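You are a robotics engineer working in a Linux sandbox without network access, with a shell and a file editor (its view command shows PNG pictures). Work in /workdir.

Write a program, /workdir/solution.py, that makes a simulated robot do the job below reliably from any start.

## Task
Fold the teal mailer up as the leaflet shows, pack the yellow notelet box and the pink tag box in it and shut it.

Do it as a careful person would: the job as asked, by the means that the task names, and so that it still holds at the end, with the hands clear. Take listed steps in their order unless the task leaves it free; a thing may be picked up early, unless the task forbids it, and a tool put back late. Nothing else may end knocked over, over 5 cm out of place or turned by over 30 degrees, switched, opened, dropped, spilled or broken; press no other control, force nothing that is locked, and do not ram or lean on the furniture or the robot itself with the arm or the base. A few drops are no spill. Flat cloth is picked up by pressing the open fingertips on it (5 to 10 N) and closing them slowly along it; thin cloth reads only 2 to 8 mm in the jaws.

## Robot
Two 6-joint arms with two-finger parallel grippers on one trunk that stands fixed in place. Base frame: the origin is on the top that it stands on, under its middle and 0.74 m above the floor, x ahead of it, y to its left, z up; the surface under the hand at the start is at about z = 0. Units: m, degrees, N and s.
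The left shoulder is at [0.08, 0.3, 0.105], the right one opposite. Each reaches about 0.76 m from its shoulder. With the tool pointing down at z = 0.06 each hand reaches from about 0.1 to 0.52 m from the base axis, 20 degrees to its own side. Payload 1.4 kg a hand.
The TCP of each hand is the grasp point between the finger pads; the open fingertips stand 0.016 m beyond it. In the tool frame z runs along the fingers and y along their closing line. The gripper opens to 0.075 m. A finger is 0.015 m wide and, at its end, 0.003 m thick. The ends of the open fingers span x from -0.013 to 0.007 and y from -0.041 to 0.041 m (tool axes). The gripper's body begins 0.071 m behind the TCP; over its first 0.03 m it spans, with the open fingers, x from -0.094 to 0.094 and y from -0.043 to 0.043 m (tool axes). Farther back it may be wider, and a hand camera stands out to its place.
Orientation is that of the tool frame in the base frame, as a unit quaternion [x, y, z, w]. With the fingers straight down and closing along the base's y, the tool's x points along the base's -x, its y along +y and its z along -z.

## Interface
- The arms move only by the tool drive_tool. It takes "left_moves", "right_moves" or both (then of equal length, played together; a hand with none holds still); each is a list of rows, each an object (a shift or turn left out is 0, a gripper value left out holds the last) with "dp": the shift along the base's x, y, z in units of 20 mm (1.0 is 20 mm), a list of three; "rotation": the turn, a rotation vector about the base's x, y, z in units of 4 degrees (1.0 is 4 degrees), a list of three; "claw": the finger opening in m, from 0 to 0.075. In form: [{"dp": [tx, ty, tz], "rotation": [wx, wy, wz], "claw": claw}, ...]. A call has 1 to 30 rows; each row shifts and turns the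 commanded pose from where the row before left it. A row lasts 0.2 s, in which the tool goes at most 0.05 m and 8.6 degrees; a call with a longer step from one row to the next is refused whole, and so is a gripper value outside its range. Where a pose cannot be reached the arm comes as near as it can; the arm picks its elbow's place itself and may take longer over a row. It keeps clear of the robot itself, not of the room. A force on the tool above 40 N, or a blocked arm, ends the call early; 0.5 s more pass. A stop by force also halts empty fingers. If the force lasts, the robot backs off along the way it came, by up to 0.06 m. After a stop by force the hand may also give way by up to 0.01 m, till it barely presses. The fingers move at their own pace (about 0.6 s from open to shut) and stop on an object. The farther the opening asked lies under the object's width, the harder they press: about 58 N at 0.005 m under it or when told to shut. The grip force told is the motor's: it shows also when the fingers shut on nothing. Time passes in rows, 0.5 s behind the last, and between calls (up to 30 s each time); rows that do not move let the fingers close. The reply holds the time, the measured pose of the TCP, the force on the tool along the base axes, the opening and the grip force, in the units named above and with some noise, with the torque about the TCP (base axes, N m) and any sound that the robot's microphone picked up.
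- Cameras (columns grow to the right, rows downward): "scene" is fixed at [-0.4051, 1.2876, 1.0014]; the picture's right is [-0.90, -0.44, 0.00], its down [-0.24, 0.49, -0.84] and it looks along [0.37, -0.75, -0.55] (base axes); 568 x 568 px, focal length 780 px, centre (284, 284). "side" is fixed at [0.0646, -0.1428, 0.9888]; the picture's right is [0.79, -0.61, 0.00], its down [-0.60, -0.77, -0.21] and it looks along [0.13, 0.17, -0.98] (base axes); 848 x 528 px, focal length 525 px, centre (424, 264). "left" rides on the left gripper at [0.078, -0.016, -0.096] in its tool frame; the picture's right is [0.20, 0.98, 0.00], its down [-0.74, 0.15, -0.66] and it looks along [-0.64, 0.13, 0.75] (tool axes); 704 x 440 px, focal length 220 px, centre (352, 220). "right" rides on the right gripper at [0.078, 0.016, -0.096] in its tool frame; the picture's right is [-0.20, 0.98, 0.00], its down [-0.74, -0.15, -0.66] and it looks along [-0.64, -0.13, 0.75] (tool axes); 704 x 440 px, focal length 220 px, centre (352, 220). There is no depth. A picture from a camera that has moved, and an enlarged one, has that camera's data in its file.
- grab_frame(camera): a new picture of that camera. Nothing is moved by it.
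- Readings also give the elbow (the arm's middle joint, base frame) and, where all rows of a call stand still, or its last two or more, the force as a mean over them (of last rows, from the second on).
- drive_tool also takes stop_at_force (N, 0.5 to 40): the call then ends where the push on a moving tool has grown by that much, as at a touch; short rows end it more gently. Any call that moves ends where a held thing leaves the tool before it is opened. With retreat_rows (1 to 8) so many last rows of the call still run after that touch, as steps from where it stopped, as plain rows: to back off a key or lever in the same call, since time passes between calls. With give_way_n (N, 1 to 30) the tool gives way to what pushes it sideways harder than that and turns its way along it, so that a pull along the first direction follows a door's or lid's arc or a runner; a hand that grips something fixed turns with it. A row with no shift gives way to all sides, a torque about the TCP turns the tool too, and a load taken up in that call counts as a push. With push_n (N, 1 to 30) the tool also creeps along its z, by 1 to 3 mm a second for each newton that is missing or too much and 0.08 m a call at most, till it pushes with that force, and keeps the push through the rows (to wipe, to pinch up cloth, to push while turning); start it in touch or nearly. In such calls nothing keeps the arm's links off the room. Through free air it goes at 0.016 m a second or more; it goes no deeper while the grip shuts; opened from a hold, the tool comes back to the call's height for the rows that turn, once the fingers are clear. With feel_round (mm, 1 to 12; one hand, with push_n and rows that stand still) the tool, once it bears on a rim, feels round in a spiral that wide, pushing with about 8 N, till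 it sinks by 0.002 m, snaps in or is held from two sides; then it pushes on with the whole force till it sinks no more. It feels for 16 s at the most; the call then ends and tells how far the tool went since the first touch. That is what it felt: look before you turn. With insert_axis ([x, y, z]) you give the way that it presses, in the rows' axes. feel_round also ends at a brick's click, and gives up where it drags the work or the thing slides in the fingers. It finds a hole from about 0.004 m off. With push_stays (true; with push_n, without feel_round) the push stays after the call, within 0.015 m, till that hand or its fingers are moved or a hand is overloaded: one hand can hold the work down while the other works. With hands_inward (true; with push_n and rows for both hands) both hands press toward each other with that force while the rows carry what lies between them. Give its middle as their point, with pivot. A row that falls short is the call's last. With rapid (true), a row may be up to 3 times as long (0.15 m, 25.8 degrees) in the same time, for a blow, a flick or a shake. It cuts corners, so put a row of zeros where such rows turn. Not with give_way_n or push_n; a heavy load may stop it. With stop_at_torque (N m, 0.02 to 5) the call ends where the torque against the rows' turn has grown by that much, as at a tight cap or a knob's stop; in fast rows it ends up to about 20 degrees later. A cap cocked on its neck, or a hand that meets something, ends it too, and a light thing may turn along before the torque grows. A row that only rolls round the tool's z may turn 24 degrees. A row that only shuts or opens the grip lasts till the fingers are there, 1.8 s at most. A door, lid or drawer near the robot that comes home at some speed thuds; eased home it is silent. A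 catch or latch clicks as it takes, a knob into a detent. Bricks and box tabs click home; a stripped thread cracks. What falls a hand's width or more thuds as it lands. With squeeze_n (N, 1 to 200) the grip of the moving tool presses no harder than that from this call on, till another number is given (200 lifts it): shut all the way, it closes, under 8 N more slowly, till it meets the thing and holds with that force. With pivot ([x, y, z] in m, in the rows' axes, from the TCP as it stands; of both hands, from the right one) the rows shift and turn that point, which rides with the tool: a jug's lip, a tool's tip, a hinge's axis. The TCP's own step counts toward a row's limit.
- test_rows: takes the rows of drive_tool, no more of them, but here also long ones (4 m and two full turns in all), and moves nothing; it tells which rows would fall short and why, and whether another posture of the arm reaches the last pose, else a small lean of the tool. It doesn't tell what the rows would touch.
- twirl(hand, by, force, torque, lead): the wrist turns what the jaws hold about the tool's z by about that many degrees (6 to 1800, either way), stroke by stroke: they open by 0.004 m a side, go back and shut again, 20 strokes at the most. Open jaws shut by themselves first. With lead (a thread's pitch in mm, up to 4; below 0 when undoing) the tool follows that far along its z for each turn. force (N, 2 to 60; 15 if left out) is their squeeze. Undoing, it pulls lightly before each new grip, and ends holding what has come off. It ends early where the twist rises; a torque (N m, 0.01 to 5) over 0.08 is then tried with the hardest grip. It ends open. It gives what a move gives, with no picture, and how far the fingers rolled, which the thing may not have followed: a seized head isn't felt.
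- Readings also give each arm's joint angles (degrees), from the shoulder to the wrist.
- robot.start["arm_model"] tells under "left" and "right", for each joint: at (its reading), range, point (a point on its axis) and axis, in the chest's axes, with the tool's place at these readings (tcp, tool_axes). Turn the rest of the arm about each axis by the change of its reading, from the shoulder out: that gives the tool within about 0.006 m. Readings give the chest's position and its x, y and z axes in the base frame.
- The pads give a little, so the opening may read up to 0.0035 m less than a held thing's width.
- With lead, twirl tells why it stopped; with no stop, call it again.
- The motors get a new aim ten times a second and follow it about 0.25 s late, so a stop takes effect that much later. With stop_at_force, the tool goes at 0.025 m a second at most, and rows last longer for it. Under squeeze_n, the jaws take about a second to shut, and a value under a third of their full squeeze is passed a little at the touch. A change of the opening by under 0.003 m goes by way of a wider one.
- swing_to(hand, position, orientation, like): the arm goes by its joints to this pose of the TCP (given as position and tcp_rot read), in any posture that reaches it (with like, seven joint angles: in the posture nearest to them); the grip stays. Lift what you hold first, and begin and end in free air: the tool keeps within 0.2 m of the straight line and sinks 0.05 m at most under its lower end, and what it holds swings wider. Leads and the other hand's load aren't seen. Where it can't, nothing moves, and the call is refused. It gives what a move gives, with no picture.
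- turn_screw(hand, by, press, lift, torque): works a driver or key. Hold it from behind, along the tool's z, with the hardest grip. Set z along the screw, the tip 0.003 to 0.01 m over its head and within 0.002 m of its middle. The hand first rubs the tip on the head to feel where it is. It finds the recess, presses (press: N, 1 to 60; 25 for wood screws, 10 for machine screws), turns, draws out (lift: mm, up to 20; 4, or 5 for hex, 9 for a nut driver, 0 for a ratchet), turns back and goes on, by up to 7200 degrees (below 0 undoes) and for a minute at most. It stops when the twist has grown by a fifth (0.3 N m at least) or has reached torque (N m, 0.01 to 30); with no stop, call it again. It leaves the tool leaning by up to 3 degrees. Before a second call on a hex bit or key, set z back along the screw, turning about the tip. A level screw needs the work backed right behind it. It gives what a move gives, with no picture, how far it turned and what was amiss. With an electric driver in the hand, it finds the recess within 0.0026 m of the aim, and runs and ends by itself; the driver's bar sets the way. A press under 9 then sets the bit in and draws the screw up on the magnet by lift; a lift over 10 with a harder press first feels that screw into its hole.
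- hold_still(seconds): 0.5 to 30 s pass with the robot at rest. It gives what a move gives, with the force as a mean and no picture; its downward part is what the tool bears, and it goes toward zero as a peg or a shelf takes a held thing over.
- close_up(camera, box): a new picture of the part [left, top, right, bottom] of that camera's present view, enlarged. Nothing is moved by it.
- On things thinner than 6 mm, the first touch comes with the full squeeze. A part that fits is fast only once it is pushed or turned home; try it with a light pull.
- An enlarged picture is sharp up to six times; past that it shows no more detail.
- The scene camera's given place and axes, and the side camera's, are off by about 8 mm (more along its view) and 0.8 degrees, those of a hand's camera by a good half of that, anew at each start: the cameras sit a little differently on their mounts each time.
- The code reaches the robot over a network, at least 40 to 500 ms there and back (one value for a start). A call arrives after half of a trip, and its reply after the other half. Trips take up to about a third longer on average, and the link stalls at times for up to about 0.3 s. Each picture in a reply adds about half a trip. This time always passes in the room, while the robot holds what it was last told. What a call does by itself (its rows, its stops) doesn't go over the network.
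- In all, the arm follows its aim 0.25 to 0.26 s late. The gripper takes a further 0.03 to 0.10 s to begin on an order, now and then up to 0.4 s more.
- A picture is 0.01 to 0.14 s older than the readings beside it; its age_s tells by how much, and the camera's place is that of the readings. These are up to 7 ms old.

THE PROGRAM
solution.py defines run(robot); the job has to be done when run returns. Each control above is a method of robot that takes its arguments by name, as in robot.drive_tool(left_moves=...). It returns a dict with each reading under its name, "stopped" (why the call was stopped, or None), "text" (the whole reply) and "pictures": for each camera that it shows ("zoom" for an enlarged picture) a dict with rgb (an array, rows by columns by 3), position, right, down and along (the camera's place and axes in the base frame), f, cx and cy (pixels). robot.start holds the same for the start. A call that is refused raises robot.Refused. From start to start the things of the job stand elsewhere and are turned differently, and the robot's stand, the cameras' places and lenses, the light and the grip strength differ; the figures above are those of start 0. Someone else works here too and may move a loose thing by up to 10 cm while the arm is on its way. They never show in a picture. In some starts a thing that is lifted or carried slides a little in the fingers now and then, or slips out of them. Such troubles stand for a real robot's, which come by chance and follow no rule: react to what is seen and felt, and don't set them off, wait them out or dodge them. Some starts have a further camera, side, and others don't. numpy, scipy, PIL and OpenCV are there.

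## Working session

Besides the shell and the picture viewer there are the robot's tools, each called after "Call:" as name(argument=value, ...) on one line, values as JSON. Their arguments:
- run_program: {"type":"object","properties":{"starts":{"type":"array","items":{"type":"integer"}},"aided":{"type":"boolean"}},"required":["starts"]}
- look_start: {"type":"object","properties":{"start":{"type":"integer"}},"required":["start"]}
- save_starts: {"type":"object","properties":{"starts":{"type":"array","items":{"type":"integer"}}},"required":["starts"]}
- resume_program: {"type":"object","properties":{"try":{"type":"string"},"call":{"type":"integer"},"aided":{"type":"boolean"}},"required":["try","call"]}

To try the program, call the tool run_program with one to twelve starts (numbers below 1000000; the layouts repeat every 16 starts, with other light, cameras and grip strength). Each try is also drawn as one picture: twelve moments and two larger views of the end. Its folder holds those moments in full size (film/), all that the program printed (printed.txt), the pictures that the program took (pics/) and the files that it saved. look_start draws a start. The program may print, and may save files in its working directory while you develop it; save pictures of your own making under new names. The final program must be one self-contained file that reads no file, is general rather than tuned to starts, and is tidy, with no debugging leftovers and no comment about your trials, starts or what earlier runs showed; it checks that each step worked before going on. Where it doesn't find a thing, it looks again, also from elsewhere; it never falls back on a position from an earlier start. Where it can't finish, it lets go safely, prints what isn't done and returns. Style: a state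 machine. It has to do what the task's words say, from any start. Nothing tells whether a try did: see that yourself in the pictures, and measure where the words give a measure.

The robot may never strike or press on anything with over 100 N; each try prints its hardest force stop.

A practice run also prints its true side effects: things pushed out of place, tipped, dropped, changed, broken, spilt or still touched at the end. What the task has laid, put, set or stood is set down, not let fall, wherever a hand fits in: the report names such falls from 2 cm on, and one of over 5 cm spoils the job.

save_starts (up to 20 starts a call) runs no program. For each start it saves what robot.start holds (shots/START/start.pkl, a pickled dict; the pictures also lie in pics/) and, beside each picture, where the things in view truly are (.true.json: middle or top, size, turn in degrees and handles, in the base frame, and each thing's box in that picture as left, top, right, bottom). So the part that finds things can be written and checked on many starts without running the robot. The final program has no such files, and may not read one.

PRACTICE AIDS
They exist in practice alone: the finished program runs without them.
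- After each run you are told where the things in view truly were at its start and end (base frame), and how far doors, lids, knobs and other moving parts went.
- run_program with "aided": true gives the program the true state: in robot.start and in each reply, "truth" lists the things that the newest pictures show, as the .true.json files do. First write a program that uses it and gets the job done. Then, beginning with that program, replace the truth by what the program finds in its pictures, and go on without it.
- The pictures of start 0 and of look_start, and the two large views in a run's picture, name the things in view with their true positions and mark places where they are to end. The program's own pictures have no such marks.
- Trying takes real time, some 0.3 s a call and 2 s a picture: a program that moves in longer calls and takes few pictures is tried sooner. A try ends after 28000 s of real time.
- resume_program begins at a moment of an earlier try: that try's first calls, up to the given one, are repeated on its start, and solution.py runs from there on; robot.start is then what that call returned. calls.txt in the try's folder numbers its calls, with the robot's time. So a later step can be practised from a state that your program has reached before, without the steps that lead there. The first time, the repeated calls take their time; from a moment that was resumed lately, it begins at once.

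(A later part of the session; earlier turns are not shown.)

Call:
run_program(starts=[100,101,102,103,104,105,106,107,108,109,110,111], aided=false)

```text
start 100: the program ran to its end; ended at 1541 s after 529 calls; force stops 0; side effects: none; picture: runs/083_start100/film.png
truly, at the start (base frame, m): teal mailer middle [0.16, -0.071, 0.002], turned 89.0 degrees; yellow notelet box middle [0.015, -0.45, 0.009], turned 138.0 degrees; teal mailer inside top [0.156, -0.071, 0.003], turned 89.0 degrees; pink tag box middle [0.126, 0.421, 0.009], turned -177.0 degrees; teal mailer left front ear middle [0.242, -0.183, 0.002], turned to -0.0 degrees (shut 90.0, open 0.0); teal mailer left inner wall middle [0.156, -0.253, 0.002], turned to 0.0 degrees (shut 90.0, open 0.0); teal mailer left wall top middle [0.157, -0.221, 0.002], turned to 0.0 degrees (shut 90.0, open 0.0); teal mailer left outer wall middle [0.157, -0.189, 0.002], turned to -0.0 degrees (shut 90.0, open 0.0); teal mailer front wall middle [0.245, -0.073, 0.002], turned to 0.0 degrees (shut 90.0, open 0.0); teal mailer left back ear middle [0.073, -0.179, 0.002], turned to 0.0 degrees (shut 90.0, open 0.0); teal mailer right front ear middle [0.246, 0.037, 0.002], turned to -0.0 degrees (shut 90.0, open 0.0); teal mailer right inner wall middle [0.164, 0.11, 0.002], turned to 0.0 degrees (shut 90.0, open 0.0); teal mailer back wall middle [0.074, -0.07, 0.002], turned to -0.0 degrees (shut 90.0, open 0.0); teal mailer right wall top middle [0.163, 0.078, 0.002], turned to 0.0 degrees (shut 90.0, open 0.0); teal mailer right outer wall middle [0.162, 0.046, 0.002], turned to -0.0 degrees (shut 90.0, open 0.0); teal mailer left lid wing middle [-0.013, -0.166, 0.002], turned to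 0.0 degrees (shut 90.0, open 0.0)
truly, at the end (base frame, m): teal mailer middle [0.247, 0.011, 0.002], turned -88.0 degrees; yellow notelet box middle [0.25, 0.012, 0.012], turned -87.0 degrees; teal mailer inside top [0.251, 0.011, 0.003], turned -88.0 degrees; pink tag box middle [0.248, 0.015, 0.029], turned 92.0 degrees; teal mailer left wall top middle [0.243, 0.096, 0.06], turned to 88.7 degrees (shut 90.0, open 0.0); teal mailer left outer wall middle [0.243, 0.1, 0.031], turned to 89.5 degrees (shut 90.0, open 0.0); teal mailer left back ear middle [0.275, 0.098, 0.03], turned to 89.5 degrees (shut 90.0, open 0.0); teal mailer left inner wall middle [0.244, 0.093, 0.031], turned to 90.6 degrees (shut 90.0, open 0.0); teal mailer left front ear middle [0.213, 0.095, 0.029], turned to 89.5 degrees (shut 90.0, open 0.0); teal mailer right wall top middle [0.251, -0.074, 0.06], turned to 88.0 degrees (shut 90.0, open 0.0); teal mailer left lid wing middle [0.246, 0.083, 0.037], turned to 103.2 degrees (shut 90.0, open 0.0); teal mailer right outer wall middle [0.251, -0.077, 0.031], turned to 89.5 degrees (shut 90.0, open 0.0); teal mailer right front ear middle [0.22, -0.075, 0.029], turned to 89.5 degrees (shut 90.0, open 0.0); teal mailer right inner wall middle [0.251, -0.07, 0.031], turned to 91.3 degrees (shut 90.0, open 0.0); teal mailer right back ear middle [0.283, -0.072, 0.03], turned to 89.5 degrees (shut 90.0, open 0.0); teal mailer right lid wing middle [0.253, -0.061, 0.037], turned to 103.1 degrees (shut 90.0, open 0.0)
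truly, parts that move: teal mailer left front ear turns from 90 (shut) to 0 (open) degrees: -0 at the start, -36.2 to 162.6 on the way, 89.5 at the end; teal mailer left inner wall turns from 90 (shut) to 0 (open) degrees: 0 at the start, 0 to 106.9 on the way, 90.6 at the end; teal mailer left wall top turns from 90 (shut) to 0 (open) degrees: 0 at the start, 0 to 91.1 on the way, 88.7 at the end; teal mailer left outer wall turns from 90 (shut) to 0 (open) degrees: -0 at the start, -0 to 90.5 on the way, 89.5 at the end; teal mailer front wall turns from 90 (shut) to 0 (open) degrees: 0 at the start, 0 to 148.8 on the way, 91.3 at the end; teal mailer left back ear turns from 90 (shut) to 0 (open) degrees: 0 at the start, 0 to 172 on the way, 89.5 at the end; teal mailer right front ear turns from 90 (shut) to 0 (open) degrees: -0 at the start, -36.2 to 159.7 on the way, 89.5 at the end; teal mailer right inner wall turns from 90 (shut) to 0 (open) degrees: 0 at the start, 0 to 110 on the way, 91.3 at the end
be93 rbe99
874s at 242,11,-91
== front_wall
914s over t60,-21,27
937s fit 602/661 [-412, -13]
937s LOOK fw89 bw39 lfe-19 lbe93 rfe-17 rbe99
937s at 242,10,-91
== front_ear
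960s over t51,-37,12
991s fit 572/682 [-18, -13]
991s LOOK fw83 bw39 lfe-16 lbe93 rfe94 rbe99
991s at 242,11,-91
== front_ear
1013s over t-51,-41,13
1029s over t-48,-60,40
1060s fit 618/657 [-15, -8]
1079s fit 1211/1324 [-15, -12]
1079s LOOK fw90 bw39 lfe95 lbe93 rfe94 rbe98
1079s at 242,11,-91
== side_wall
1090s grip 0.002 t-87,56,43
1098s rocked t-95,27,28
1101s under t195,4,7
1107s curled t77,32,31
1112s released t78,32,30
1118s shut 0.0083 t77,32,21
1126s pressed 0.0116 t85,29,9
1149s fit 535/616 [-693, -691, -8, -8, -8]
1149s LOOK fw88 bw84 lfe92 lbe87 rfe90 rbe90 row90 rwt87 riw92
1149s at 255,13,-93
== side_wall
1161s grip 0.0085 t83,29,14
1165s rocked t87,28,14
1168s under t-193,6,7
1174s curled t-77,32,28
1180s released t-77,32,27
1186s shut 0.0085 t-85,28,16
1194s pressed 0.0114 t-90,30,9
1217s fit 603/684 [-580, -19]
1217s LOOK fw87 bw84 lfe90 lbe90 low90 lwt87 liw92 rfe90 rbe90 row90 rwt87 riw92
1217s at 256,10,-95
== fill
1223s box seen True off [ 1.  6. -0.]
1223s right room 10 tilt 5 lean True
1231s grasp 0.0555 t494,-168,8
1245s over 0.0556 t-35,1,92
1249s down t-35,4,12
1275s fit 603/682 []
1275s LOOK fw87 bw84 lfe90 lbe90 low90 lwt87 liw92 rfe90 rbe90 row90 rwt87 riw92
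1275s at 256,10,-95
1275s inside 1.16
== fill
1278s box seen True off [3. 0. 1.]
1278s left room 9 tilt 18 lean False
1286s grasp 0.044 t-405,-148,4
1292s over 0.044 t-1,0,92
1295s down t-2,2,23
1318s fit 619/677 []
1318s LOOK fw87 bw84 lfe90 lbe90 low90 lwt87 liw92 rfe90 rbe90 row90 rwt87 riw92
1318s at 256,10,-95
1318s inside 1.21
== shut
1328s grip 0.0021 t-62,66,101
1342s width 0.0054 t51,65,98
1357s width 0.005 t-53,62,96
1369s sight 689/880 [85, 43, 7]
1369s sighted
1376s tuck 41 r 40 t17,-19,151
1378s tuck 70 r 41 t17,-12,131
1380s tuck 94 r 41 t15,-4,117
1383s tuck 116 r 38 t12,4,110
1392s backed t15,80,33
1396s entered t16,-21,67
1402s pressed t18,-20,64
1444s fit 581/682 [-818, -386, -9, -79, -26, -48, -10, -6, -5]
1467s fit 1183/1361 [-897, -705, -16, -126, -55, -63, -13, -40, -14]
1467s LOOK fw88 bw85 l92 tf80 lfe90 lbe90 llw108 low90 lwt87 liw92 rfe90 rbe90 rlw106 row90 rwt87 riw92
1467s at 261,11,-91
== finish
1540s fit 680/781 []
1540s LOOK fw91 bw91 l88 tf87 lfe90 lbe90 llw117 low90 lwt87 liw92 rfe90 rbe90 rlw106 row90 rwt87 riw92
1540s at 262,12,-88
The mailer is folded, packed and shut.

start 101: the program ran to its end; ended at 1639 s after 583 calls; force stops 0; side effects: none; picture: runs/083_start101/film.png
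truly, at the start (base frame, m): teal mailer middle [0.251, 0.12, 0.002], turned 88.0 degrees; yellow notelet box middle [0.057, -0.12, 0.009], turned -180.0 degrees; teal mailer inside top [0.247, 0.121, 0.003], turned 88.0 degrees; pink tag box middle [0.144, 0.426, 0.009], turned -110.0 degrees; teal mailer left inner wall middle [0.244, -0.061, 0.002], turned to 0.0 degrees (shut 90.0, open 0.0); teal mailer left wall top middle [0.245, -0.029, 0.002], turned to 0.0 degrees (shut 90.0, open 0.0); teal mailer left front ear middle [0.331, 0.007, 0.002], turned to -0.0 degrees (shut 90.0, open 0.0); teal mailer right inner wall middle [0.259, 0.302, 0.002], turned to 0.0 degrees (shut 90.0, open 0.0); teal mailer right lid wing middle [0.085, 0.225, 0.002], turned to 0.0 degrees (shut 90.0, open 0.0); teal mailer left outer wall middle [0.247, 0.003, 0.002], turned to -0.0 degrees (shut 90.0, open 0.0); teal mailer right back ear middle [0.172, 0.234, 0.002], turned to 0.0 degrees (shut 90.0, open 0.0); wood letter h middle [0.237, -0.21, -0.19], turned 90.0 degrees; teal mailer right wall top middle [0.257, 0.27, 0.002], turned to 0.0 degrees (shut 90.0, open 0.0); wood letter i middle [0.237, -0.14, -0.19], turned 90.0 degrees; teal mailer right outer wall middle [0.256, 0.238, 0.002], turned to -0.0 degrees (shut 90.0, open 0.0); teal mailer left back ear middle [0.163, 0.014, 0.002], turned to 0.0 degrees (shut 90.0, open 0.0)
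truly, at the end (base frame, m): teal mailer middle [0.267, 0.002, 0.002], turned -90.0 degrees; yellow notelet box middle [0.248, 0.0, 0.012], turned -99.0 degrees; teal mailer inside top [0.271, 0.002, 0.003], turned -90.0 degrees; pink tag box middle [0.244, 0.004, 0.029], turned 79.0 degrees; teal mailer left lid wing middle [0.316, 0.074, 0.117], turned to 103.4 degrees (shut 90.0, open 0.0); teal mailer right lid wing middle [0.316, -0.077, 0.117], turned to 86.4 degrees (shut 90.0, open 0.0); teal mailer left wall top middle [0.267, 0.087, 0.06], turned to 84.7 degrees (shut 90.0, open 0.0); teal mailer right wall top middle [0.267, -0.084, 0.06], turned to 83.2 degrees (shut 90.0, open 0.0); teal mailer left outer wall middle [0.267, 0.09, 0.031], turned to 89.5 degrees (shut 90.0, open 0.0); teal mailer left front ear middle [0.233, 0.087, 0.031], turned to 89.5 degrees (shut 90.0, open 0.0); teal mailer left back ear middle [0.302, 0.087, 0.032], turned to 89.6 degrees (shut 90.0, open 0.0); teal mailer left inner wall middle [0.267, 0.083, 0.032], turned to 94.5 degrees (shut 90.0, open 0.0); teal mailer right outer wall middle [0.267, -0.087, 0.031], turned to 89.5 degrees (shut 90.0, open 0.0); teal mailer right back ear middle [0.302, -0.083, 0.032], turned to 89.4 degrees (shut 90.0, open 0.0); teal mailer right front ear middle [0.233, -0.084, 0.031], turned to 89.5 degrees (shut 90.0, open 0.0); teal mailer right inner wall middle [0.267, -0.08, 0.032], turned to 96.0 degrees (shut 90.0, open 0.0)
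truly, parts that move: teal mailer left inner wall turns from 90 (shut) to 0 (open) degrees: 0 at the start, -0.1 to 113.8 on the way, 94.5 at the end; teal mailer left wall top turns from 90 (shut) to 0 (open) degrees: 0 at the start, -0.3 to 89.1 on the way, 84.7 at the end; teal mailer left front ear turns from 90 (shut) to 0 (open) degrees: -0 at the start, -30.9 to 166.9 on the way, 89.5 at the end; teal mailer right inner wall turns from 90 (shut) to 0 (open) degrees: 0 at the start, 0 to 110.9 on the way, 96 at the end; teal mailer right lid wing turns from 90 (shut) to 0 (open) degrees: 0 at the start, 0 to 172 on the way, 86.4 at the end; teal mailer left outer wall turns from 90 (shut) to 0 (open) degrees: -0 at the start, -0 to 90.5 on the way, 89.5 at the end; teal mailer right back ear turns from 90 (shut) to 0 (open) degrees: 0 at the start, 0 to 172 on the way, 89.4 at the end; teal mailer right wall top turns from 90 (shut) to 0 (open) degrees: 0 at the start, 0 to 97.1 on the way, 83.2 at the end
2, -32]
1054s LOOK fw86 bw83 lfe90 lbe90 low90 lwt87 liw92 rfe90 rbe90 row90 rwt87 riw92
1054s at 272,-2,-90
== fill
1058s box seen True off [ 3. -1. -1.]
1058s right room 20 tilt 10 lean False
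1065s grasp 0.0541 t370,-6,5
1071s over 0.0541 t1,-1,93
1075s down t1,2,9
1099s fit 641/712 []
1099s LOOK fw86 bw83 lfe90 lbe90 low90 lwt87 liw92 rfe90 rbe90 row90 rwt87 riw92
1099s at 272,-2,-90
1099s inside 1.20
== fill
1104s box seen True off [  0. -12.  -1.]
1104s left room 11 tilt 0 lean False
1111s grasp 0.045 t-447,-125,3
1123s over 0.0447 t27,-5,95
1127s down t25,-2,23
1154s fit 621/695 []
1154s LOOK fw86 bw83 lfe90 lbe90 low90 lwt87 liw92 rfe90 rbe90 row90 rwt87 riw92
1154s at 272,-2,-90
1154s inside 1.21
== shut
1164s grip 0.0017 t-61,71,102
1178s width 0.0053 t53,71,98
1197s width 0.0 t-63,93,95
1212s width 0.0 t-46,78,101
1228s width 0.0 t-46,83,100
shut: the left lid wing did not fold
1261s fit 597/710 [-56, -11]
1261s LOOK fw86 bw84 lfe90 lbe90 low90 lwt87 liw92 rfe90 rbe90 rlw103 row90 rwt87 riw92
1261s at 302,0,-98
== centre
1270s grip 0.0085 t-85,30,16
1296s fit 500/637 []
1296s LOOK fw86 bw84 lfe90 lbe90 low90 lwt87 liw92 rfe90 rbe90 rlw106 row90 rwt87 riw92
1296s at 250,-2,-90
== shut
1310s grip 0.0027 t-61,72,104
1325s width 0.0 t49,72,104
1339s width 0.0001 t52,74,104
1354s width 0.0002 t51,75,104
shut: the right lid wing did not fold
1388s fit 118/637 []
1388s fit 662/766 []
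1388s LOOK fw87 bw83 lfe90 lbe90 llw16 low90 lwt87 liw92 rfe90 rbe90 rlw104 row90 rwt87 riw92
1388s at 309,-40,-57
== centre
1397s grip 0.0087 t84,30,15
1423s fit 539/656 []
1423s LOOK fw86 bw84 lfe90 lbe90 llw50 low90 lwt87 liw92 rfe90 rbe90 rlw95 row90 rwt87 riw92
1423s at 257,1,-90
== shut
1433s grip 0.0023 t-61,71,103
1448s width 0.0001 t49,78,99
1463s width 0.0 t47,82,99
1478s width 0.0001 t47,81,98
shut: the right lid wing did not fold
1512s fit 571/694 []
1512s LOOK fw88 bw83 lfe90 lbe90 llw44 low90 lwt87 liw92 rfe90 rbe90 rlw105 row90 rwt87 riw92
1512s at 281,-14,-83
== shut
1525s grip 0.0034 t-61,72,102
1541s width 0.0003 t51,80,101
1556s width 0.0002 t49,86,100
1571s width 0.0 t49,88,99
shut: the right lid wing did not fold
1605s fit 555/683 []
1605s LOOK fw85 bw83 lfe90 lbe90 llw40 low90 lwt87 liw92 rfe90 rbe90 rlw105 row90 rwt87 riw92
1605s at 312,-25,-77
== centre
1613s grip 0.0089 t86,29,16
1639s fit 549/654 []
1639s LOOK fw87 bw84 lfe90 lbe90 llw52 low90 lwt87 liw92 rfe90 rbe90 rlw89 row90 rwt87 riw92
1639s at 259,2,-90
== shut
Not done: the lid is not shut.

start 102: the program ran to its end; ended at 1142 s after 392 calls; force stops 0; side effects: none; picture: runs/083_start102/film.png
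truly, at the start (base frame, m): teal mailer middle [0.148, 0.029, 0.002], turned -102.0 degrees; yellow notelet box middle [0.258, 0.342, 0.009], turned -118.0 degrees; teal mailer inside top [0.152, 0.028, 0.003], turned -102.0 degrees; pink tag box middle [0.237, -0.314, 0.009], turned 84.0 degrees; teal mailer left lid wing middle [0.335, 0.09, 0.002], turned to 0.0 degrees (shut 90.0, open 0.0); teal mailer right lid wing middle [0.295, -0.102, 0.002], turned to 0.0 degrees (shut 90.0, open 0.0); teal mailer left back ear middle [0.253, 0.119, 0.002], turned to 0.0 degrees (shut 90.0, open 0.0); teal mailer left inner wall middle [0.185, 0.206, 0.002], turned to 0.0 degrees (shut 90.0, open 0.0); teal mailer left wall top middle [0.179, 0.175, 0.002], turned to 0.0 degrees (shut 90.0, open 0.0); teal mailer left outer wall middle [0.172, 0.144, 0.002], turned to -0.0 degrees (shut 90.0, open 0.0); teal mailer tuck flap middle [0.393, -0.022, 0.002], turned to -0.0 degrees (shut 90.0, open 0.0); teal mailer right back ear middle [0.208, -0.096, 0.002], turned to 0.0 degrees (shut 90.0, open 0.0); mailer leaflet middle [0.556, 0.011, 0.133], turned -80.0 degrees; teal mailer lid middle [0.314, -0.006, 0.002], turned to -0.0 degrees (shut 90.0, open 0.0); teal mailer right inner wall middle [0.111, -0.149, 0.002], turned to 0.0 degrees (shut 90.0, open 0.0); teal mailer back wall middle [0.232, 0.011, 0.002], turned to -0.0 degrees (shut 90.0, open 0.0)
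truly, at the end (base frame, m): teal mailer middle [0.276, -0.012, 0.002], turned -84.0 degrees; yellow notelet box middle [0.277, -0.014, 0.012], turned 95.0 degrees; teal mailer inside top [0.28, -0.012, 0.003], turned -84.0 degrees; pink tag box middle [0.279, -0.013, 0.029], turned -85.0 degrees; teal mailer right wall top middle [0.286, -0.097, 0.06], turned to 85.0 degrees (shut 90.0, open 0.0); teal mailer right outer wall middle [0.286, -0.1, 0.031], turned to 89.5 degrees (shut 90.0, open 0.0); teal mailer right front ear middle [0.255, -0.1, 0.029], turned to 89.5 degrees (shut 90.0, open 0.0); teal mailer right inner wall middle [0.285, -0.093, 0.032], turned to 94.2 degrees (shut 90.0, open 0.0); teal mailer left wall top middle [0.267, 0.072, 0.06], turned to 87.7 degrees (shut 90.0, open 0.0); teal mailer right lid wing middle [0.286, -0.084, 0.037], turned to 103.2 degrees (shut 90.0, open 0.0); teal mailer right back ear middle [0.317, -0.094, 0.03], turned to 89.5 degrees (shut 90.0, open 0.0); teal mailer left outer wall middle [0.267, 0.076, 0.031], turned to 89.5 degrees (shut 90.0, open 0.0); teal mailer left back ear middle [0.299, 0.076, 0.03], turned to 89.5 degrees (shut 90.0, open 0.0); teal mailer left inner wall middle [0.268, 0.069, 0.031], turned to 91.6 degrees (shut 90.0, open 0.0); teal mailer left front ear middle [0.237, 0.069, 0.029], turned to 89.5 degrees (shut 90.0, open 0.0); teal mailer left lid wing middle [0.271, 0.06, 0.037], turned to 103.2 degrees (shut 90.0, open 0.0)
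truly, parts that move: teal mailer left lid wing turns from 90 (shut) to 0 (open) degrees: 0 at the start, 0 to 172 on the way, 103.2 at the end; teal mailer right lid wing turns from 90 (shut) to 0 (open) degrees: 0 at the start, 0 to 172 on the way, 103.2 at the end; teal mailer left back ear turns from 90 (shut) to 0 (open) degrees: 0 at the start, 0 to 172 on the way, 89.5 at the end; teal mailer left inner wall turns from 90 (shut) to 0 (open) degrees: 0 at the start, 0 to 110.8 on the way, 91.6 at the end; teal mailer left wall top turns from 90 (shut) to 0 (open) degrees: 0 at the start, -0.1 to 90.3 on the way, 87.7 at the end; teal mailer left outer wall turns from 90 (shut) to 0 (open) degrees: -0 at the start, -0.2 to 90.5 on the way, 89.5 at the end; teal mailer tuck flap turns from 90 (shut) to 0 (open) degrees: -0 at the start, -0 to 115.8 on the way, 86.4 at the end; teal mailer right back ear turns from 90 (shut) to 0 (open) degrees: 0 at the start, 0 to 172 on the way, 89.5 at the end
]
448s LOOK fw27 bw40 lbe90 rbe99
448s at 256,-3,-89
== front_wall
492s over t61,-23,28
515s fit 551/649 [-7, -10]
515s LOOK fw89 bw40 lbe90 rfe-12 rbe99
515s at 257,-3,-89
== front_ear
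538s over t49,-39,13
569s fit 521/685 [-8, -7]
587s fit 1103/1318 [-22, -14]
587s LOOK fw84 bw40 lfe-12 lbe90 rfe98 rbe99
587s at 257,-2,-88
== front_ear
612s over t-51,-42,13
628s over t-48,-59,42
660s fit 570/651 [-15, -7]
678s fit 1161/1316 [-27, -17]
678s LOOK fw89 bw40 lfe98 lbe90 rfe97 rbe98
678s at 258,-2,-88
== side_wall
690s grip 0.002 t-87,58,43
698s rocked t-95,28,31
702s under t195,6,7
708s curled t76,31,29
713s released t78,31,27
718s shut 0.0088 t78,31,21
727s pressed 0.0118 t88,25,5
751s fit 557/645 [-1373, -592, -8, -898, -6]
751s LOOK fw87 bw84 lfe96 lbe89 rfe90 rbe90 row90 rwt87 riw92
751s at 267,-10,-90
== side_wall
762s grip 0.0084 t84,28,16
766s rocked t89,27,16
770s under t-195,5,7
776s curled t-77,30,29
782s released t-78,30,28
788s shut 0.0085 t-80,31,21
796s pressed 0.0112 t-86,28,6
820s fit 601/715 [-597, -27]
820s LOOK fw87 bw84 lfe90 lbe90 low90 lwt87 liw92 rfe90 rbe90 row90 rwt87 riw92
820s at 270,-15,-89
== fill
826s box seen True off [-1.  1. -0.]
826s left room 20 tilt 10 lean False
832s grasp 0.0541 t-357,-16,5
840s over 0.0538 t0,-1,93
844s down t1,0,14
867s fit 598/717 []
867s LOOK fw87 bw84 lfe90 lbe90 low90 lwt87 liw92 rfe90 rbe90 row90 rwt87 riw92
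867s at 269,-15,-89
867s inside 1.09
== fill
872s box seen True off [ 2. -1. -0.]
872s right room 20 tilt 10 lean False
879s grasp 0.0444 t302,-40,5
888s over 0.0442 t3,-3,92
892s down t-0,2,25
916s fit 601/724 []
916s LOOK fw87 bw84 lfe90 lbe90 low90 lwt87 liw92 rfe90 rbe90 row90 rwt87 riw92
916s at 270,-15,-89
916s inside 1.30
== shut
925s grip 0.0022 t-60,68,101
940s width 0.0054 t56,66,97
957s width 0.0053 t-57,60,100
968s sight 640/811 [85, 44, 2]
968s sighted
975s tuck 36 r 42 t19,-25,151
977s tuck 70 r 43 t20,-20,127
979s tuck 93 r 40 t18,-9,115
981s tuck 115 r 37 t16,0,110
990s backed t18,76,31
994s entered t19,-22,67
1000s pressed t20,-24,64
1041s fit 571/687 [-751, -423, -8, -53, -9, -28, -7, -6, -32]
1064s fit 1160/1363 [-1417, -705, -22, -113, -21, -35, -18, -61, -8]
1064s LOOK fw87 bw85 l92 tf79 lfe90 lbe90 llw108 low90 lwt87 liw92 rfe90 rbe90 rlw107 row90 rwt87 riw92
1064s at 270,-16,-87
== finish
1142s fit 645/760 []
1142s LOOK fw91 bw91 l88 tf87 lfe90 lbe90 llw117 low90 lwt87 liw92 rfe90 rbe90 rlw112 row90 rwt87 riw92
1142s at 270,-14,-85
The mailer is folded, packed and shut.

start 103: the program ran to its end; ended at 1451 s after 507 calls; force stops 0; side effects: none; picture: runs/083_start103/film.png
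truly, at the start (base frame, m): teal mailer middle [0.21, -0.158, 0.002], turned 51.0 degrees; yellow notelet box middle [0.205, -0.48, 0.009], turned -110.0 degrees; teal mailer inside top [0.207, -0.156, 0.003], turned 51.0 degrees; pink tag box middle [0.006, 0.134, 0.009], turned -24.0 degrees; teal mailer front wall middle [0.276, -0.212, 0.002], turned to 0.0 degrees (shut 90.0, open 0.0); teal mailer right front ear middle [0.344, -0.126, 0.002], turned to -0.0 degrees (shut 90.0, open 0.0); teal mailer left front ear middle [0.206, -0.296, 0.002], turned to -0.0 degrees (shut 90.0, open 0.0); teal mailer right outer wall middle [0.283, -0.067, 0.002], turned to -0.0 degrees (shut 90.0, open 0.0); teal mailer left outer wall middle [0.136, -0.25, 0.002], turned to -0.0 degrees (shut 90.0, open 0.0); teal mailer right wall top middle [0.304, -0.042, 0.002], turned to 0.0 degrees (shut 90.0, open 0.0); teal mailer left wall top middle [0.116, -0.275, 0.002], turned to 0.0 degrees (shut 90.0, open 0.0); teal mailer right inner wall middle [0.324, -0.017, 0.002], turned to 0.0 degrees (shut 90.0, open 0.0); teal mailer left inner wall middle [0.096, -0.3, 0.002], turned to 0.0 degrees (shut 90.0, open 0.0); teal mailer back wall middle [0.143, -0.104, 0.002], turned to -0.0 degrees (shut 90.0, open 0.0); teal mailer left back ear middle [0.075, -0.191, 0.002], turned to 0.0 degrees (shut 90.0, open 0.0); wood letter n middle [0.187, -0.32, -0.19], turned 90.0 degrees
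truly, at the end (base frame, m): teal mailer middle [0.247, -0.018, 0.002], turned -93.0 degrees; yellow notelet box middle [0.25, -0.012, 0.012], turned 86.0 degrees; teal mailer inside top [0.251, -0.018, 0.003], turned -93.0 degrees; pink tag box middle [0.25, -0.014, 0.029], turned -95.0 degrees; teal mailer right lid wing middle [0.289, -0.099, 0.117], turned to 86.3 degrees (shut 90.0, open 0.0); teal mailer right wall top middle [0.242, -0.103, 0.06], turned to 86.5 degrees (shut 90.0, open 0.0); teal mailer right outer wall middle [0.242, -0.106, 0.031], turned to 89.5 degrees (shut 90.0, open 0.0); teal mailer right back ear middle [0.277, -0.105, 0.032], turned to 89.4 degrees (shut 90.0, open 0.0); teal mailer left lid wing middle [0.298, 0.057, 0.117], turned to 88.6 degrees (shut 90.0, open 0.0); teal mailer right inner wall middle [0.242, -0.099, 0.031], turned to 92.8 degrees (shut 90.0, open 0.0); teal mailer right front ear middle [0.209, -0.101, 0.031], turned to 89.5 degrees (shut 90.0, open 0.0); teal mailer left wall top middle [0.252, 0.067, 0.06], turned to 88.8 degrees (shut 90.0, open 0.0); teal mailer left outer wall middle [0.253, 0.071, 0.031], turned to 89.5 degrees (shut 90.0, open 0.0); teal mailer left front ear middle [0.219, 0.069, 0.031], turned to 89.4 degrees (shut 90.0, open 0.0); teal mailer left inner wall middle [0.252, 0.063, 0.031], turned to 90.5 degrees (shut 90.0, open 0.0); teal mailer left back ear middle [0.287, 0.065, 0.032], turned to 89.4 degrees (shut 90.0, open 0.0)
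truly, parts that move: teal mailer front wall turns from 90 (shut) to 0 (open) degrees: 0 at the start, 0 to 146.8 on the way, 85.9 at the end; teal mailer right front ear turns from 90 (shut) to 0 (open) degrees: -0 at the start, -27.9 to 163.4 on the way, 89.5 at the end; teal mailer left front ear turns from 90 (shut) to 0 (open) degrees: -0 at the start, -27.9 to 165.1 on the way, 89.4 at the end; teal mailer right outer wall turns from 90 (shut) to 0 (open) degrees: -0 at the start, -0 to 90.2 on the way, 89.5 at the end; teal mailer left outer wall turns from 90 (shut) to 0 (open) degrees: -0 at the start, -0 to 90.4 on the way, 89.5 at the end; teal mailer right wall top turns from 90 (shut) to 0 (open) degrees: 0 at the start, -0.1 to 97.8 on the way, 86.5 at the end; teal mailer left wall top turns from 90 (shut) to 0 (open) degrees: 0 at the start, -0.3 to 91 on the way, 88.8 at the end; teal mailer right inner wall turns from 90 (shut) to 0 (open) degrees: 0 at the start, 0 to 112.2 on the way, 92.8 at the end
4,43
946s rocked t-94,26,26
950s under t195,5,7
956s curled t76,33,30
961s released t77,33,28
967s shut 0.0086 t78,31,19
977s pressed 0.0114 t86,28,7
1002s fit 509/602 [-589, -586, -7, -8, -8]
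1002s LOOK fw86 bw83 lfe93 lbe88 rfe90 rbe90 row90 rwt87 riw92
1002s at 249,1,-91
== side_wall
1013s grip 0.0085 t86,27,14
1018s rocked t90,27,14
1021s under t-193,6,8
1028s curled t-78,33,29
1033s released t-78,32,28
1039s shut 0.0085 t-81,30,19
1049s pressed 0.0114 t-87,31,10
1074s fit 552/647 [-594, -22]
1074s LOOK fw86 bw84 lfe90 lbe90 low90 lwt87 liw92 rfe90 rbe90 row90 rwt87 riw92
1074s at 250,-2,-91
== fill
1081s box seen True off [-3.  7.  0.]
1081s right room 20 tilt 10 lean False
1088s grasp 0.054 t477,-37,4
1099s over 0.054 t2,1,93
1103s down t0,-1,8
1128s fit 567/649 []
1128s LOOK fw86 bw83 lfe90 lbe90 low90 lwt87 liw92 rfe90 rbe90 row90 rwt87 riw92
1128s at 250,-2,-91
1128s inside 1.09
== fill
1131s box seen True off [6. 0. 1.]
1131s left room 16 tilt 0 lean False
1138s grasp 0.0439 t-310,10,5
1146s over 0.0439 t2,-5,92
1150s down t1,-1,26
1175s fit 577/647 []
1175s LOOK fw87 bw83 lfe90 lbe90 low90 lwt87 liw92 rfe90 rbe90 row90 rwt87 riw92
1175s at 250,-2,-91
1175s inside 1.18
== shut
1185s grip 0.0019 t-61,68,101
1200s width 0.0043 t54,63,98
1217s width 0.0021 t-52,62,100
1231s width 0.0002 t-61,87,87
1246s width 0.0 t-45,68,93
shut: the left lid wing did not fold
1281s fit 535/658 [-49, -9]
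1281s LOOK fw86 bw83 lfe90 lbe90 low90 lwt87 liw92 rfe90 rbe90 rlw103 row90 rwt87 riw92
1281s at 270,-1,-97
== centre
1290s grip 0.0085 t86,28,14
1315s fit 509/639 []
1315s LOOK fw86 bw83 lfe90 lbe90 low90 lwt87 liw92 rfe90 rbe90 rlw99 row90 rwt87 riw92
1315s at 259,-2,-89
== shut
1326s grip 0.0 t-62,69,101
shut: the left hand missed the card
1349s fit 484/634 []
1349s LOOK fw86 bw84 lfe90 lbe90 low90 lwt87 liw92 rfe90 rbe90 rlw103 row90 rwt87 riw92
1349s at 257,-21,-92
== shut
1359s grip 0.0 t-60,68,103
shut: the left hand missed the card
1383s fit 481/600 []
1383s LOOK fw86 bw83 lfe90 lbe90 low90 lwt87 liw92 rfe90 rbe90 rlw121 row90 rwt87 riw92
1383s at 256,-38,-96
== centre
1391s grip 0.0085 t83,28,15
1416s fit 510/625 []
1416s LOOK fw86 bw83 lfe90 lbe90 low90 lwt87 liw92 rfe90 rbe90 rlw89 row90 rwt87 riw92
1416s at 254,-1,-90
== shut
1425s grip 0.0 t-61,67,100
shut: the left hand missed the card
1451s fit 469/623 []
1451s LOOK fw86 bw84 lfe90 lbe90 low90 lwt87 liw92 rfe90 rbe90 rlw105 row90 rwt87 riw92
1451s at 253,-20,-94
== shut
Not done: the lid is not shut.

start 104: the program ran to its end; ended at 1674 s after 557 calls; force stops 0; side effects: none; picture: runs/083_start104/film.png
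truly, at the start (base frame, m): teal mailer middle [0.186, -0.114, 0.002], turned 111.0 degrees; yellow notelet box middle [0.171, -0.493, 0.009], turned -5.0 degrees; teal mailer inside top [0.183, -0.115, 0.003], turned 111.0 degrees; pink tag box middle [0.22, 0.227, 0.009], turned 62.0 degrees; teal mailer left front ear middle [0.304, -0.186, 0.002], turned to -0.0 degrees (shut 90.0, open 0.0); teal mailer left inner wall middle [0.252, -0.283, 0.002], turned to 0.0 degrees (shut 90.0, open 0.0); teal mailer left wall top middle [0.24, -0.254, 0.002], turned to 0.0 degrees (shut 90.0, open 0.0); teal mailer left outer wall middle [0.229, -0.223, 0.002], turned to -0.0 degrees (shut 90.0, open 0.0); teal mailer front wall middle [0.266, -0.083, 0.002], turned to 0.0 degrees (shut 90.0, open 0.0); teal mailer left back ear middle [0.147, -0.246, 0.002], turned to 0.0 degrees (shut 90.0, open 0.0); teal mailer right front ear middle [0.225, 0.019, 0.002], turned to -0.0 degrees (shut 90.0, open 0.0); teal mailer back wall middle [0.106, -0.145, 0.002], turned to -0.0 degrees (shut 90.0, open 0.0); teal mailer left lid wing middle [0.063, -0.267, 0.002], turned to 0.0 degrees (shut 90.0, open 0.0); teal mailer right inner wall middle [0.121, 0.056, 0.002], turned to 0.0 degrees (shut 90.0, open 0.0); teal mailer right wall top middle [0.132, 0.026, 0.002], turned to 0.0 degrees (shut 90.0, open 0.0); teal mailer right outer wall middle [0.144, -0.004, 0.002], turned to -0.0 degrees (shut 90.0, open 0.0)
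truly, at the end (base frame, m): teal mailer middle [0.266, 0.009, 0.002], turned -80.0 degrees; yellow notelet box middle [0.268, 0.003, 0.012], turned 101.0 degrees; teal mailer inside top [0.27, 0.009, 0.003], turned -80.0 degrees; pink tag box middle [0.264, 0.007, 0.029], turned 99.0 degrees; teal mailer left wall top middle [0.251, 0.093, 0.06], turned to 88.3 degrees (shut 90.0, open 0.0); teal mailer left back ear middle [0.283, 0.098, 0.03], turned to 89.5 degrees (shut 90.0, open 0.0); teal mailer left outer wall middle [0.251, 0.096, 0.031], turned to 89.5 degrees (shut 90.0, open 0.0); teal mailer right wall top middle [0.282, -0.075, 0.06], turned to 87.9 degrees (shut 90.0, open 0.0); teal mailer left inner wall middle [0.252, 0.089, 0.031], turned to 91.0 degrees (shut 90.0, open 0.0); teal mailer left lid wing middle [0.256, 0.08, 0.037], turned to 103.2 degrees (shut 90.0, open 0.0); teal mailer left front ear middle [0.221, 0.087, 0.029], turned to 89.5 degrees (shut 90.0, open 0.0); teal mailer right front ear middle [0.251, -0.081, 0.029], turned to 89.5 degrees (shut 90.0, open 0.0); teal mailer right outer wall middle [0.282, -0.078, 0.031], turned to 89.5 degrees (shut 90.0, open 0.0); teal mailer right inner wall middle [0.281, -0.071, 0.031], turned to 91.3 degrees (shut 90.0, open 0.0); teal mailer right lid wing middle [0.282, -0.062, 0.037], turned to 103.2 degrees (shut 90.0, open 0.0); teal mailer right back ear middle [0.313, -0.069, 0.03], turned to 89.5 degrees (shut 90.0, open 0.0)
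truly, parts that move: teal mailer left front ear turns from 90 (shut) to 0 (open) degrees: -0 at the start, -30.8 to 164.1 on the way, 89.5 at the end; teal mailer left inner wall turns from 90 (shut) to 0 (open) degrees: 0 at the start, 0 to 109.6 on the way, 91 at the end; teal mailer left wall top turns from 90 (shut) to 0 (open) degrees: 0 at the start, -0.1 to 91.3 on the way, 88.3 at the end; teal mailer left outer wall turns from 90 (shut) to 0 (open) degrees: -0 at the start, -0 to 90.4 on the way, 89.5 at the end; teal mailer front wall turns from 90 (shut) to 0 (open) degrees: 0 at the start, 0 to 147.6 on the way, 91.3 at the end; teal mailer left back ear turns from 90 (shut) to 0 (open) degrees: 0 at the start, 0 to 172 on the way, 89.5 at the end; teal mailer right front ear turns from 90 (shut) to 0 (open) degrees: -0 at the start, -30.8 to 163.5 on the way, 89.5 at the end; teal mailer back wall turns from 90 (shut) to 0 (open) degrees: -0 at the start, -0.1 to 89.3 on the way, 89.3 at the end

== front_wall
1014s over t61,-24,28
1038s fit 597/636 [-4, -13]
1038s LOOK fw88 bw41 lfe-15 lbe91 rfe-14 rbe100
1038s at 242,1,-90
== front_ear
1061s over t53,-39,12
1094s fit 573/666 [-14, -8]
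1113s fit 1139/1347 [-59, -17]
1113s LOOK fw84 bw41 lfe-14 lbe92 rfe97 rbe99
1113s at 242,2,-90
== front_ear
1138s over t-51,-40,14
1156s over t-48,-58,42
1189s fit 608/638 [-13, -11]
1209s fit 1178/1281 [-25, -11]
1209s LOOK fw89 bw41 lfe97 lbe91 rfe97 rbe99
1209s at 242,2,-90
== side_wall
1220s grip 0.0022 t-86,58,45
1229s rocked t-93,27,32
1233s under t194,4,8
1239s curled t77,32,30
1245s released t78,32,27
1250s shut 0.0086 t79,31,20
1259s pressed 0.0113 t84,27,8
1283s fit 499/595 [-586, -586, -8, -7, -7]
1283s LOOK fw87 bw83 lfe94 lbe88 rfe90 rbe90 row90 rwt87 riw92
1283s at 244,3,-90
== side_wall
1294s grip 0.0086 t82,29,16
1299s rocked t88,28,15
1302s under t-196,5,8
1308s curled t-79,31,27
1315s released t-80,32,26
1320s shut 0.0088 t-79,30,21
1329s pressed 0.0116 t-87,25,5
1353s fit 560/652 [-544, -35]
1353s LOOK fw87 bw83 lfe90 lbe90 low90 lwt87 liw92 rfe90 rbe90 row90 rwt87 riw92
1353s at 253,4,-89
== fill
1358s box seen True off [-1.  3. -0.]
1358s right room 20 tilt 10 lean False
1366s grasp 0.0541 t496,-98,3
1372s over 0.0541 t2,1,93
1376s down t2,3,7
1399s fit 571/653 []
1399s LOOK fw87 bw83 lfe90 lbe90 low90 lwt87 liw92 rfe90 rbe90 row90 rwt87 riw92
1399s at 253,4,-89
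1399s inside 1.10
== fill
1402s box seen True off [-1.  0. -2.]
1402s left room 20 tilt 0 lean False
1409s grasp 0.0439 t-305,12,5
1416s over 0.0439 t3,1,92
1420s down t2,-1,25
1444s fit 564/649 []
1444s LOOK fw87 bw83 lfe90 lbe90 low90 lwt87 liw92 rfe90 rbe90 row90 rwt87 riw92
1444s at 253,4,-89
1444s inside 1.19
== shut
1454s grip 0.0021 t-61,69,104
1468s width 0.0052 t53,66,101
1485s width 0.0063 t-57,64,103
1497s sight 598/787 [85, 44, 3]
1497s sighted
1504s tuck 35 r 40 t21,-23,150
1507s tuck 67 r 42 t19,-20,126
1509s tuck 92 r 39 t16,-6,114
1511s tuck 115 r 36 t12,2,108
1520s backed t18,80,32
1524s entered t19,-22,64
1530s pressed t20,-22,64
1573s fit 589/680 [-394, -333, -7, -51, -8, -39, -9, -12, 0]
1598s fit 1156/1347 [-1041, -790, -16, -107, -14, -41, -75, -54, -3]
1598s LOOK fw88 bw85 l93 tf79 lfe90 lbe90 llw107 low90 lwt87 liw92 rfe90 rbe90 rlw109 row90 rwt87 riw92
1598s at 261,7,-84
== finish
1674s fit 632/742 []
1674s LOOK fw91 bw91 l88 tf88 lfe90 lbe90 llw115 low90 lwt87 liw92 rfe90 rbe90 rlw115 row90 rwt87 riw92
1674s at 262,8,-80
The mailer is folded, packed and shut.

start 105: the program ran to its end; ended at 1440 s after 494 calls; force stops 0; side effects: none; picture: runs/083_start105/film.png
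truly, at the start (base frame, m): teal mailer middle [0.328, -0.158, 0.002], turned 92.0 degrees; yellow notelet box middle [0.109, -0.465, 0.009], turned -34.0 degrees; teal mailer inside top [0.324, -0.158, 0.003], turned 92.0 degrees; pink tag box middle [0.274, 0.22, 0.009], turned -17.0 degrees; teal mailer left front ear middle [0.416, -0.265, 0.002], turned to -0.0 degrees (shut 90.0, open 0.0); teal mailer left wall top middle [0.334, -0.308, 0.002], turned to 0.0 degrees (shut 90.0, open 0.0); teal mailer left outer wall middle [0.332, -0.276, 0.002], turned to -0.0 degrees (shut 90.0, open 0.0); teal mailer left inner wall middle [0.335, -0.34, 0.002], turned to 0.0 degrees (shut 90.0, open 0.0); teal mailer front wall middle [0.413, -0.155, 0.002], turned to 0.0 degrees (shut 90.0, open 0.0); teal mailer left back ear middle [0.248, -0.271, 0.002], turned to 0.0 degrees (shut 90.0, open 0.0); teal mailer back wall middle [0.243, -0.161, 0.002], turned to -0.0 degrees (shut 90.0, open 0.0); teal mailer left lid wing middle [0.162, -0.262, 0.002], turned to 0.0 degrees (shut 90.0, open 0.0); teal mailer right front ear middle [0.409, -0.045, 0.002], turned to -0.0 degrees (shut 90.0, open 0.0); teal mailer right outer wall middle [0.324, -0.041, 0.002], turned to -0.0 degrees (shut 90.0, open 0.0); teal mailer lid middle [0.159, -0.164, 0.002], turned to -0.0 degrees (shut 90.0, open 0.0); teal mailer right inner wall middle [0.322, 0.023, 0.002], turned to 0.0 degrees (shut 90.0, open 0.0)
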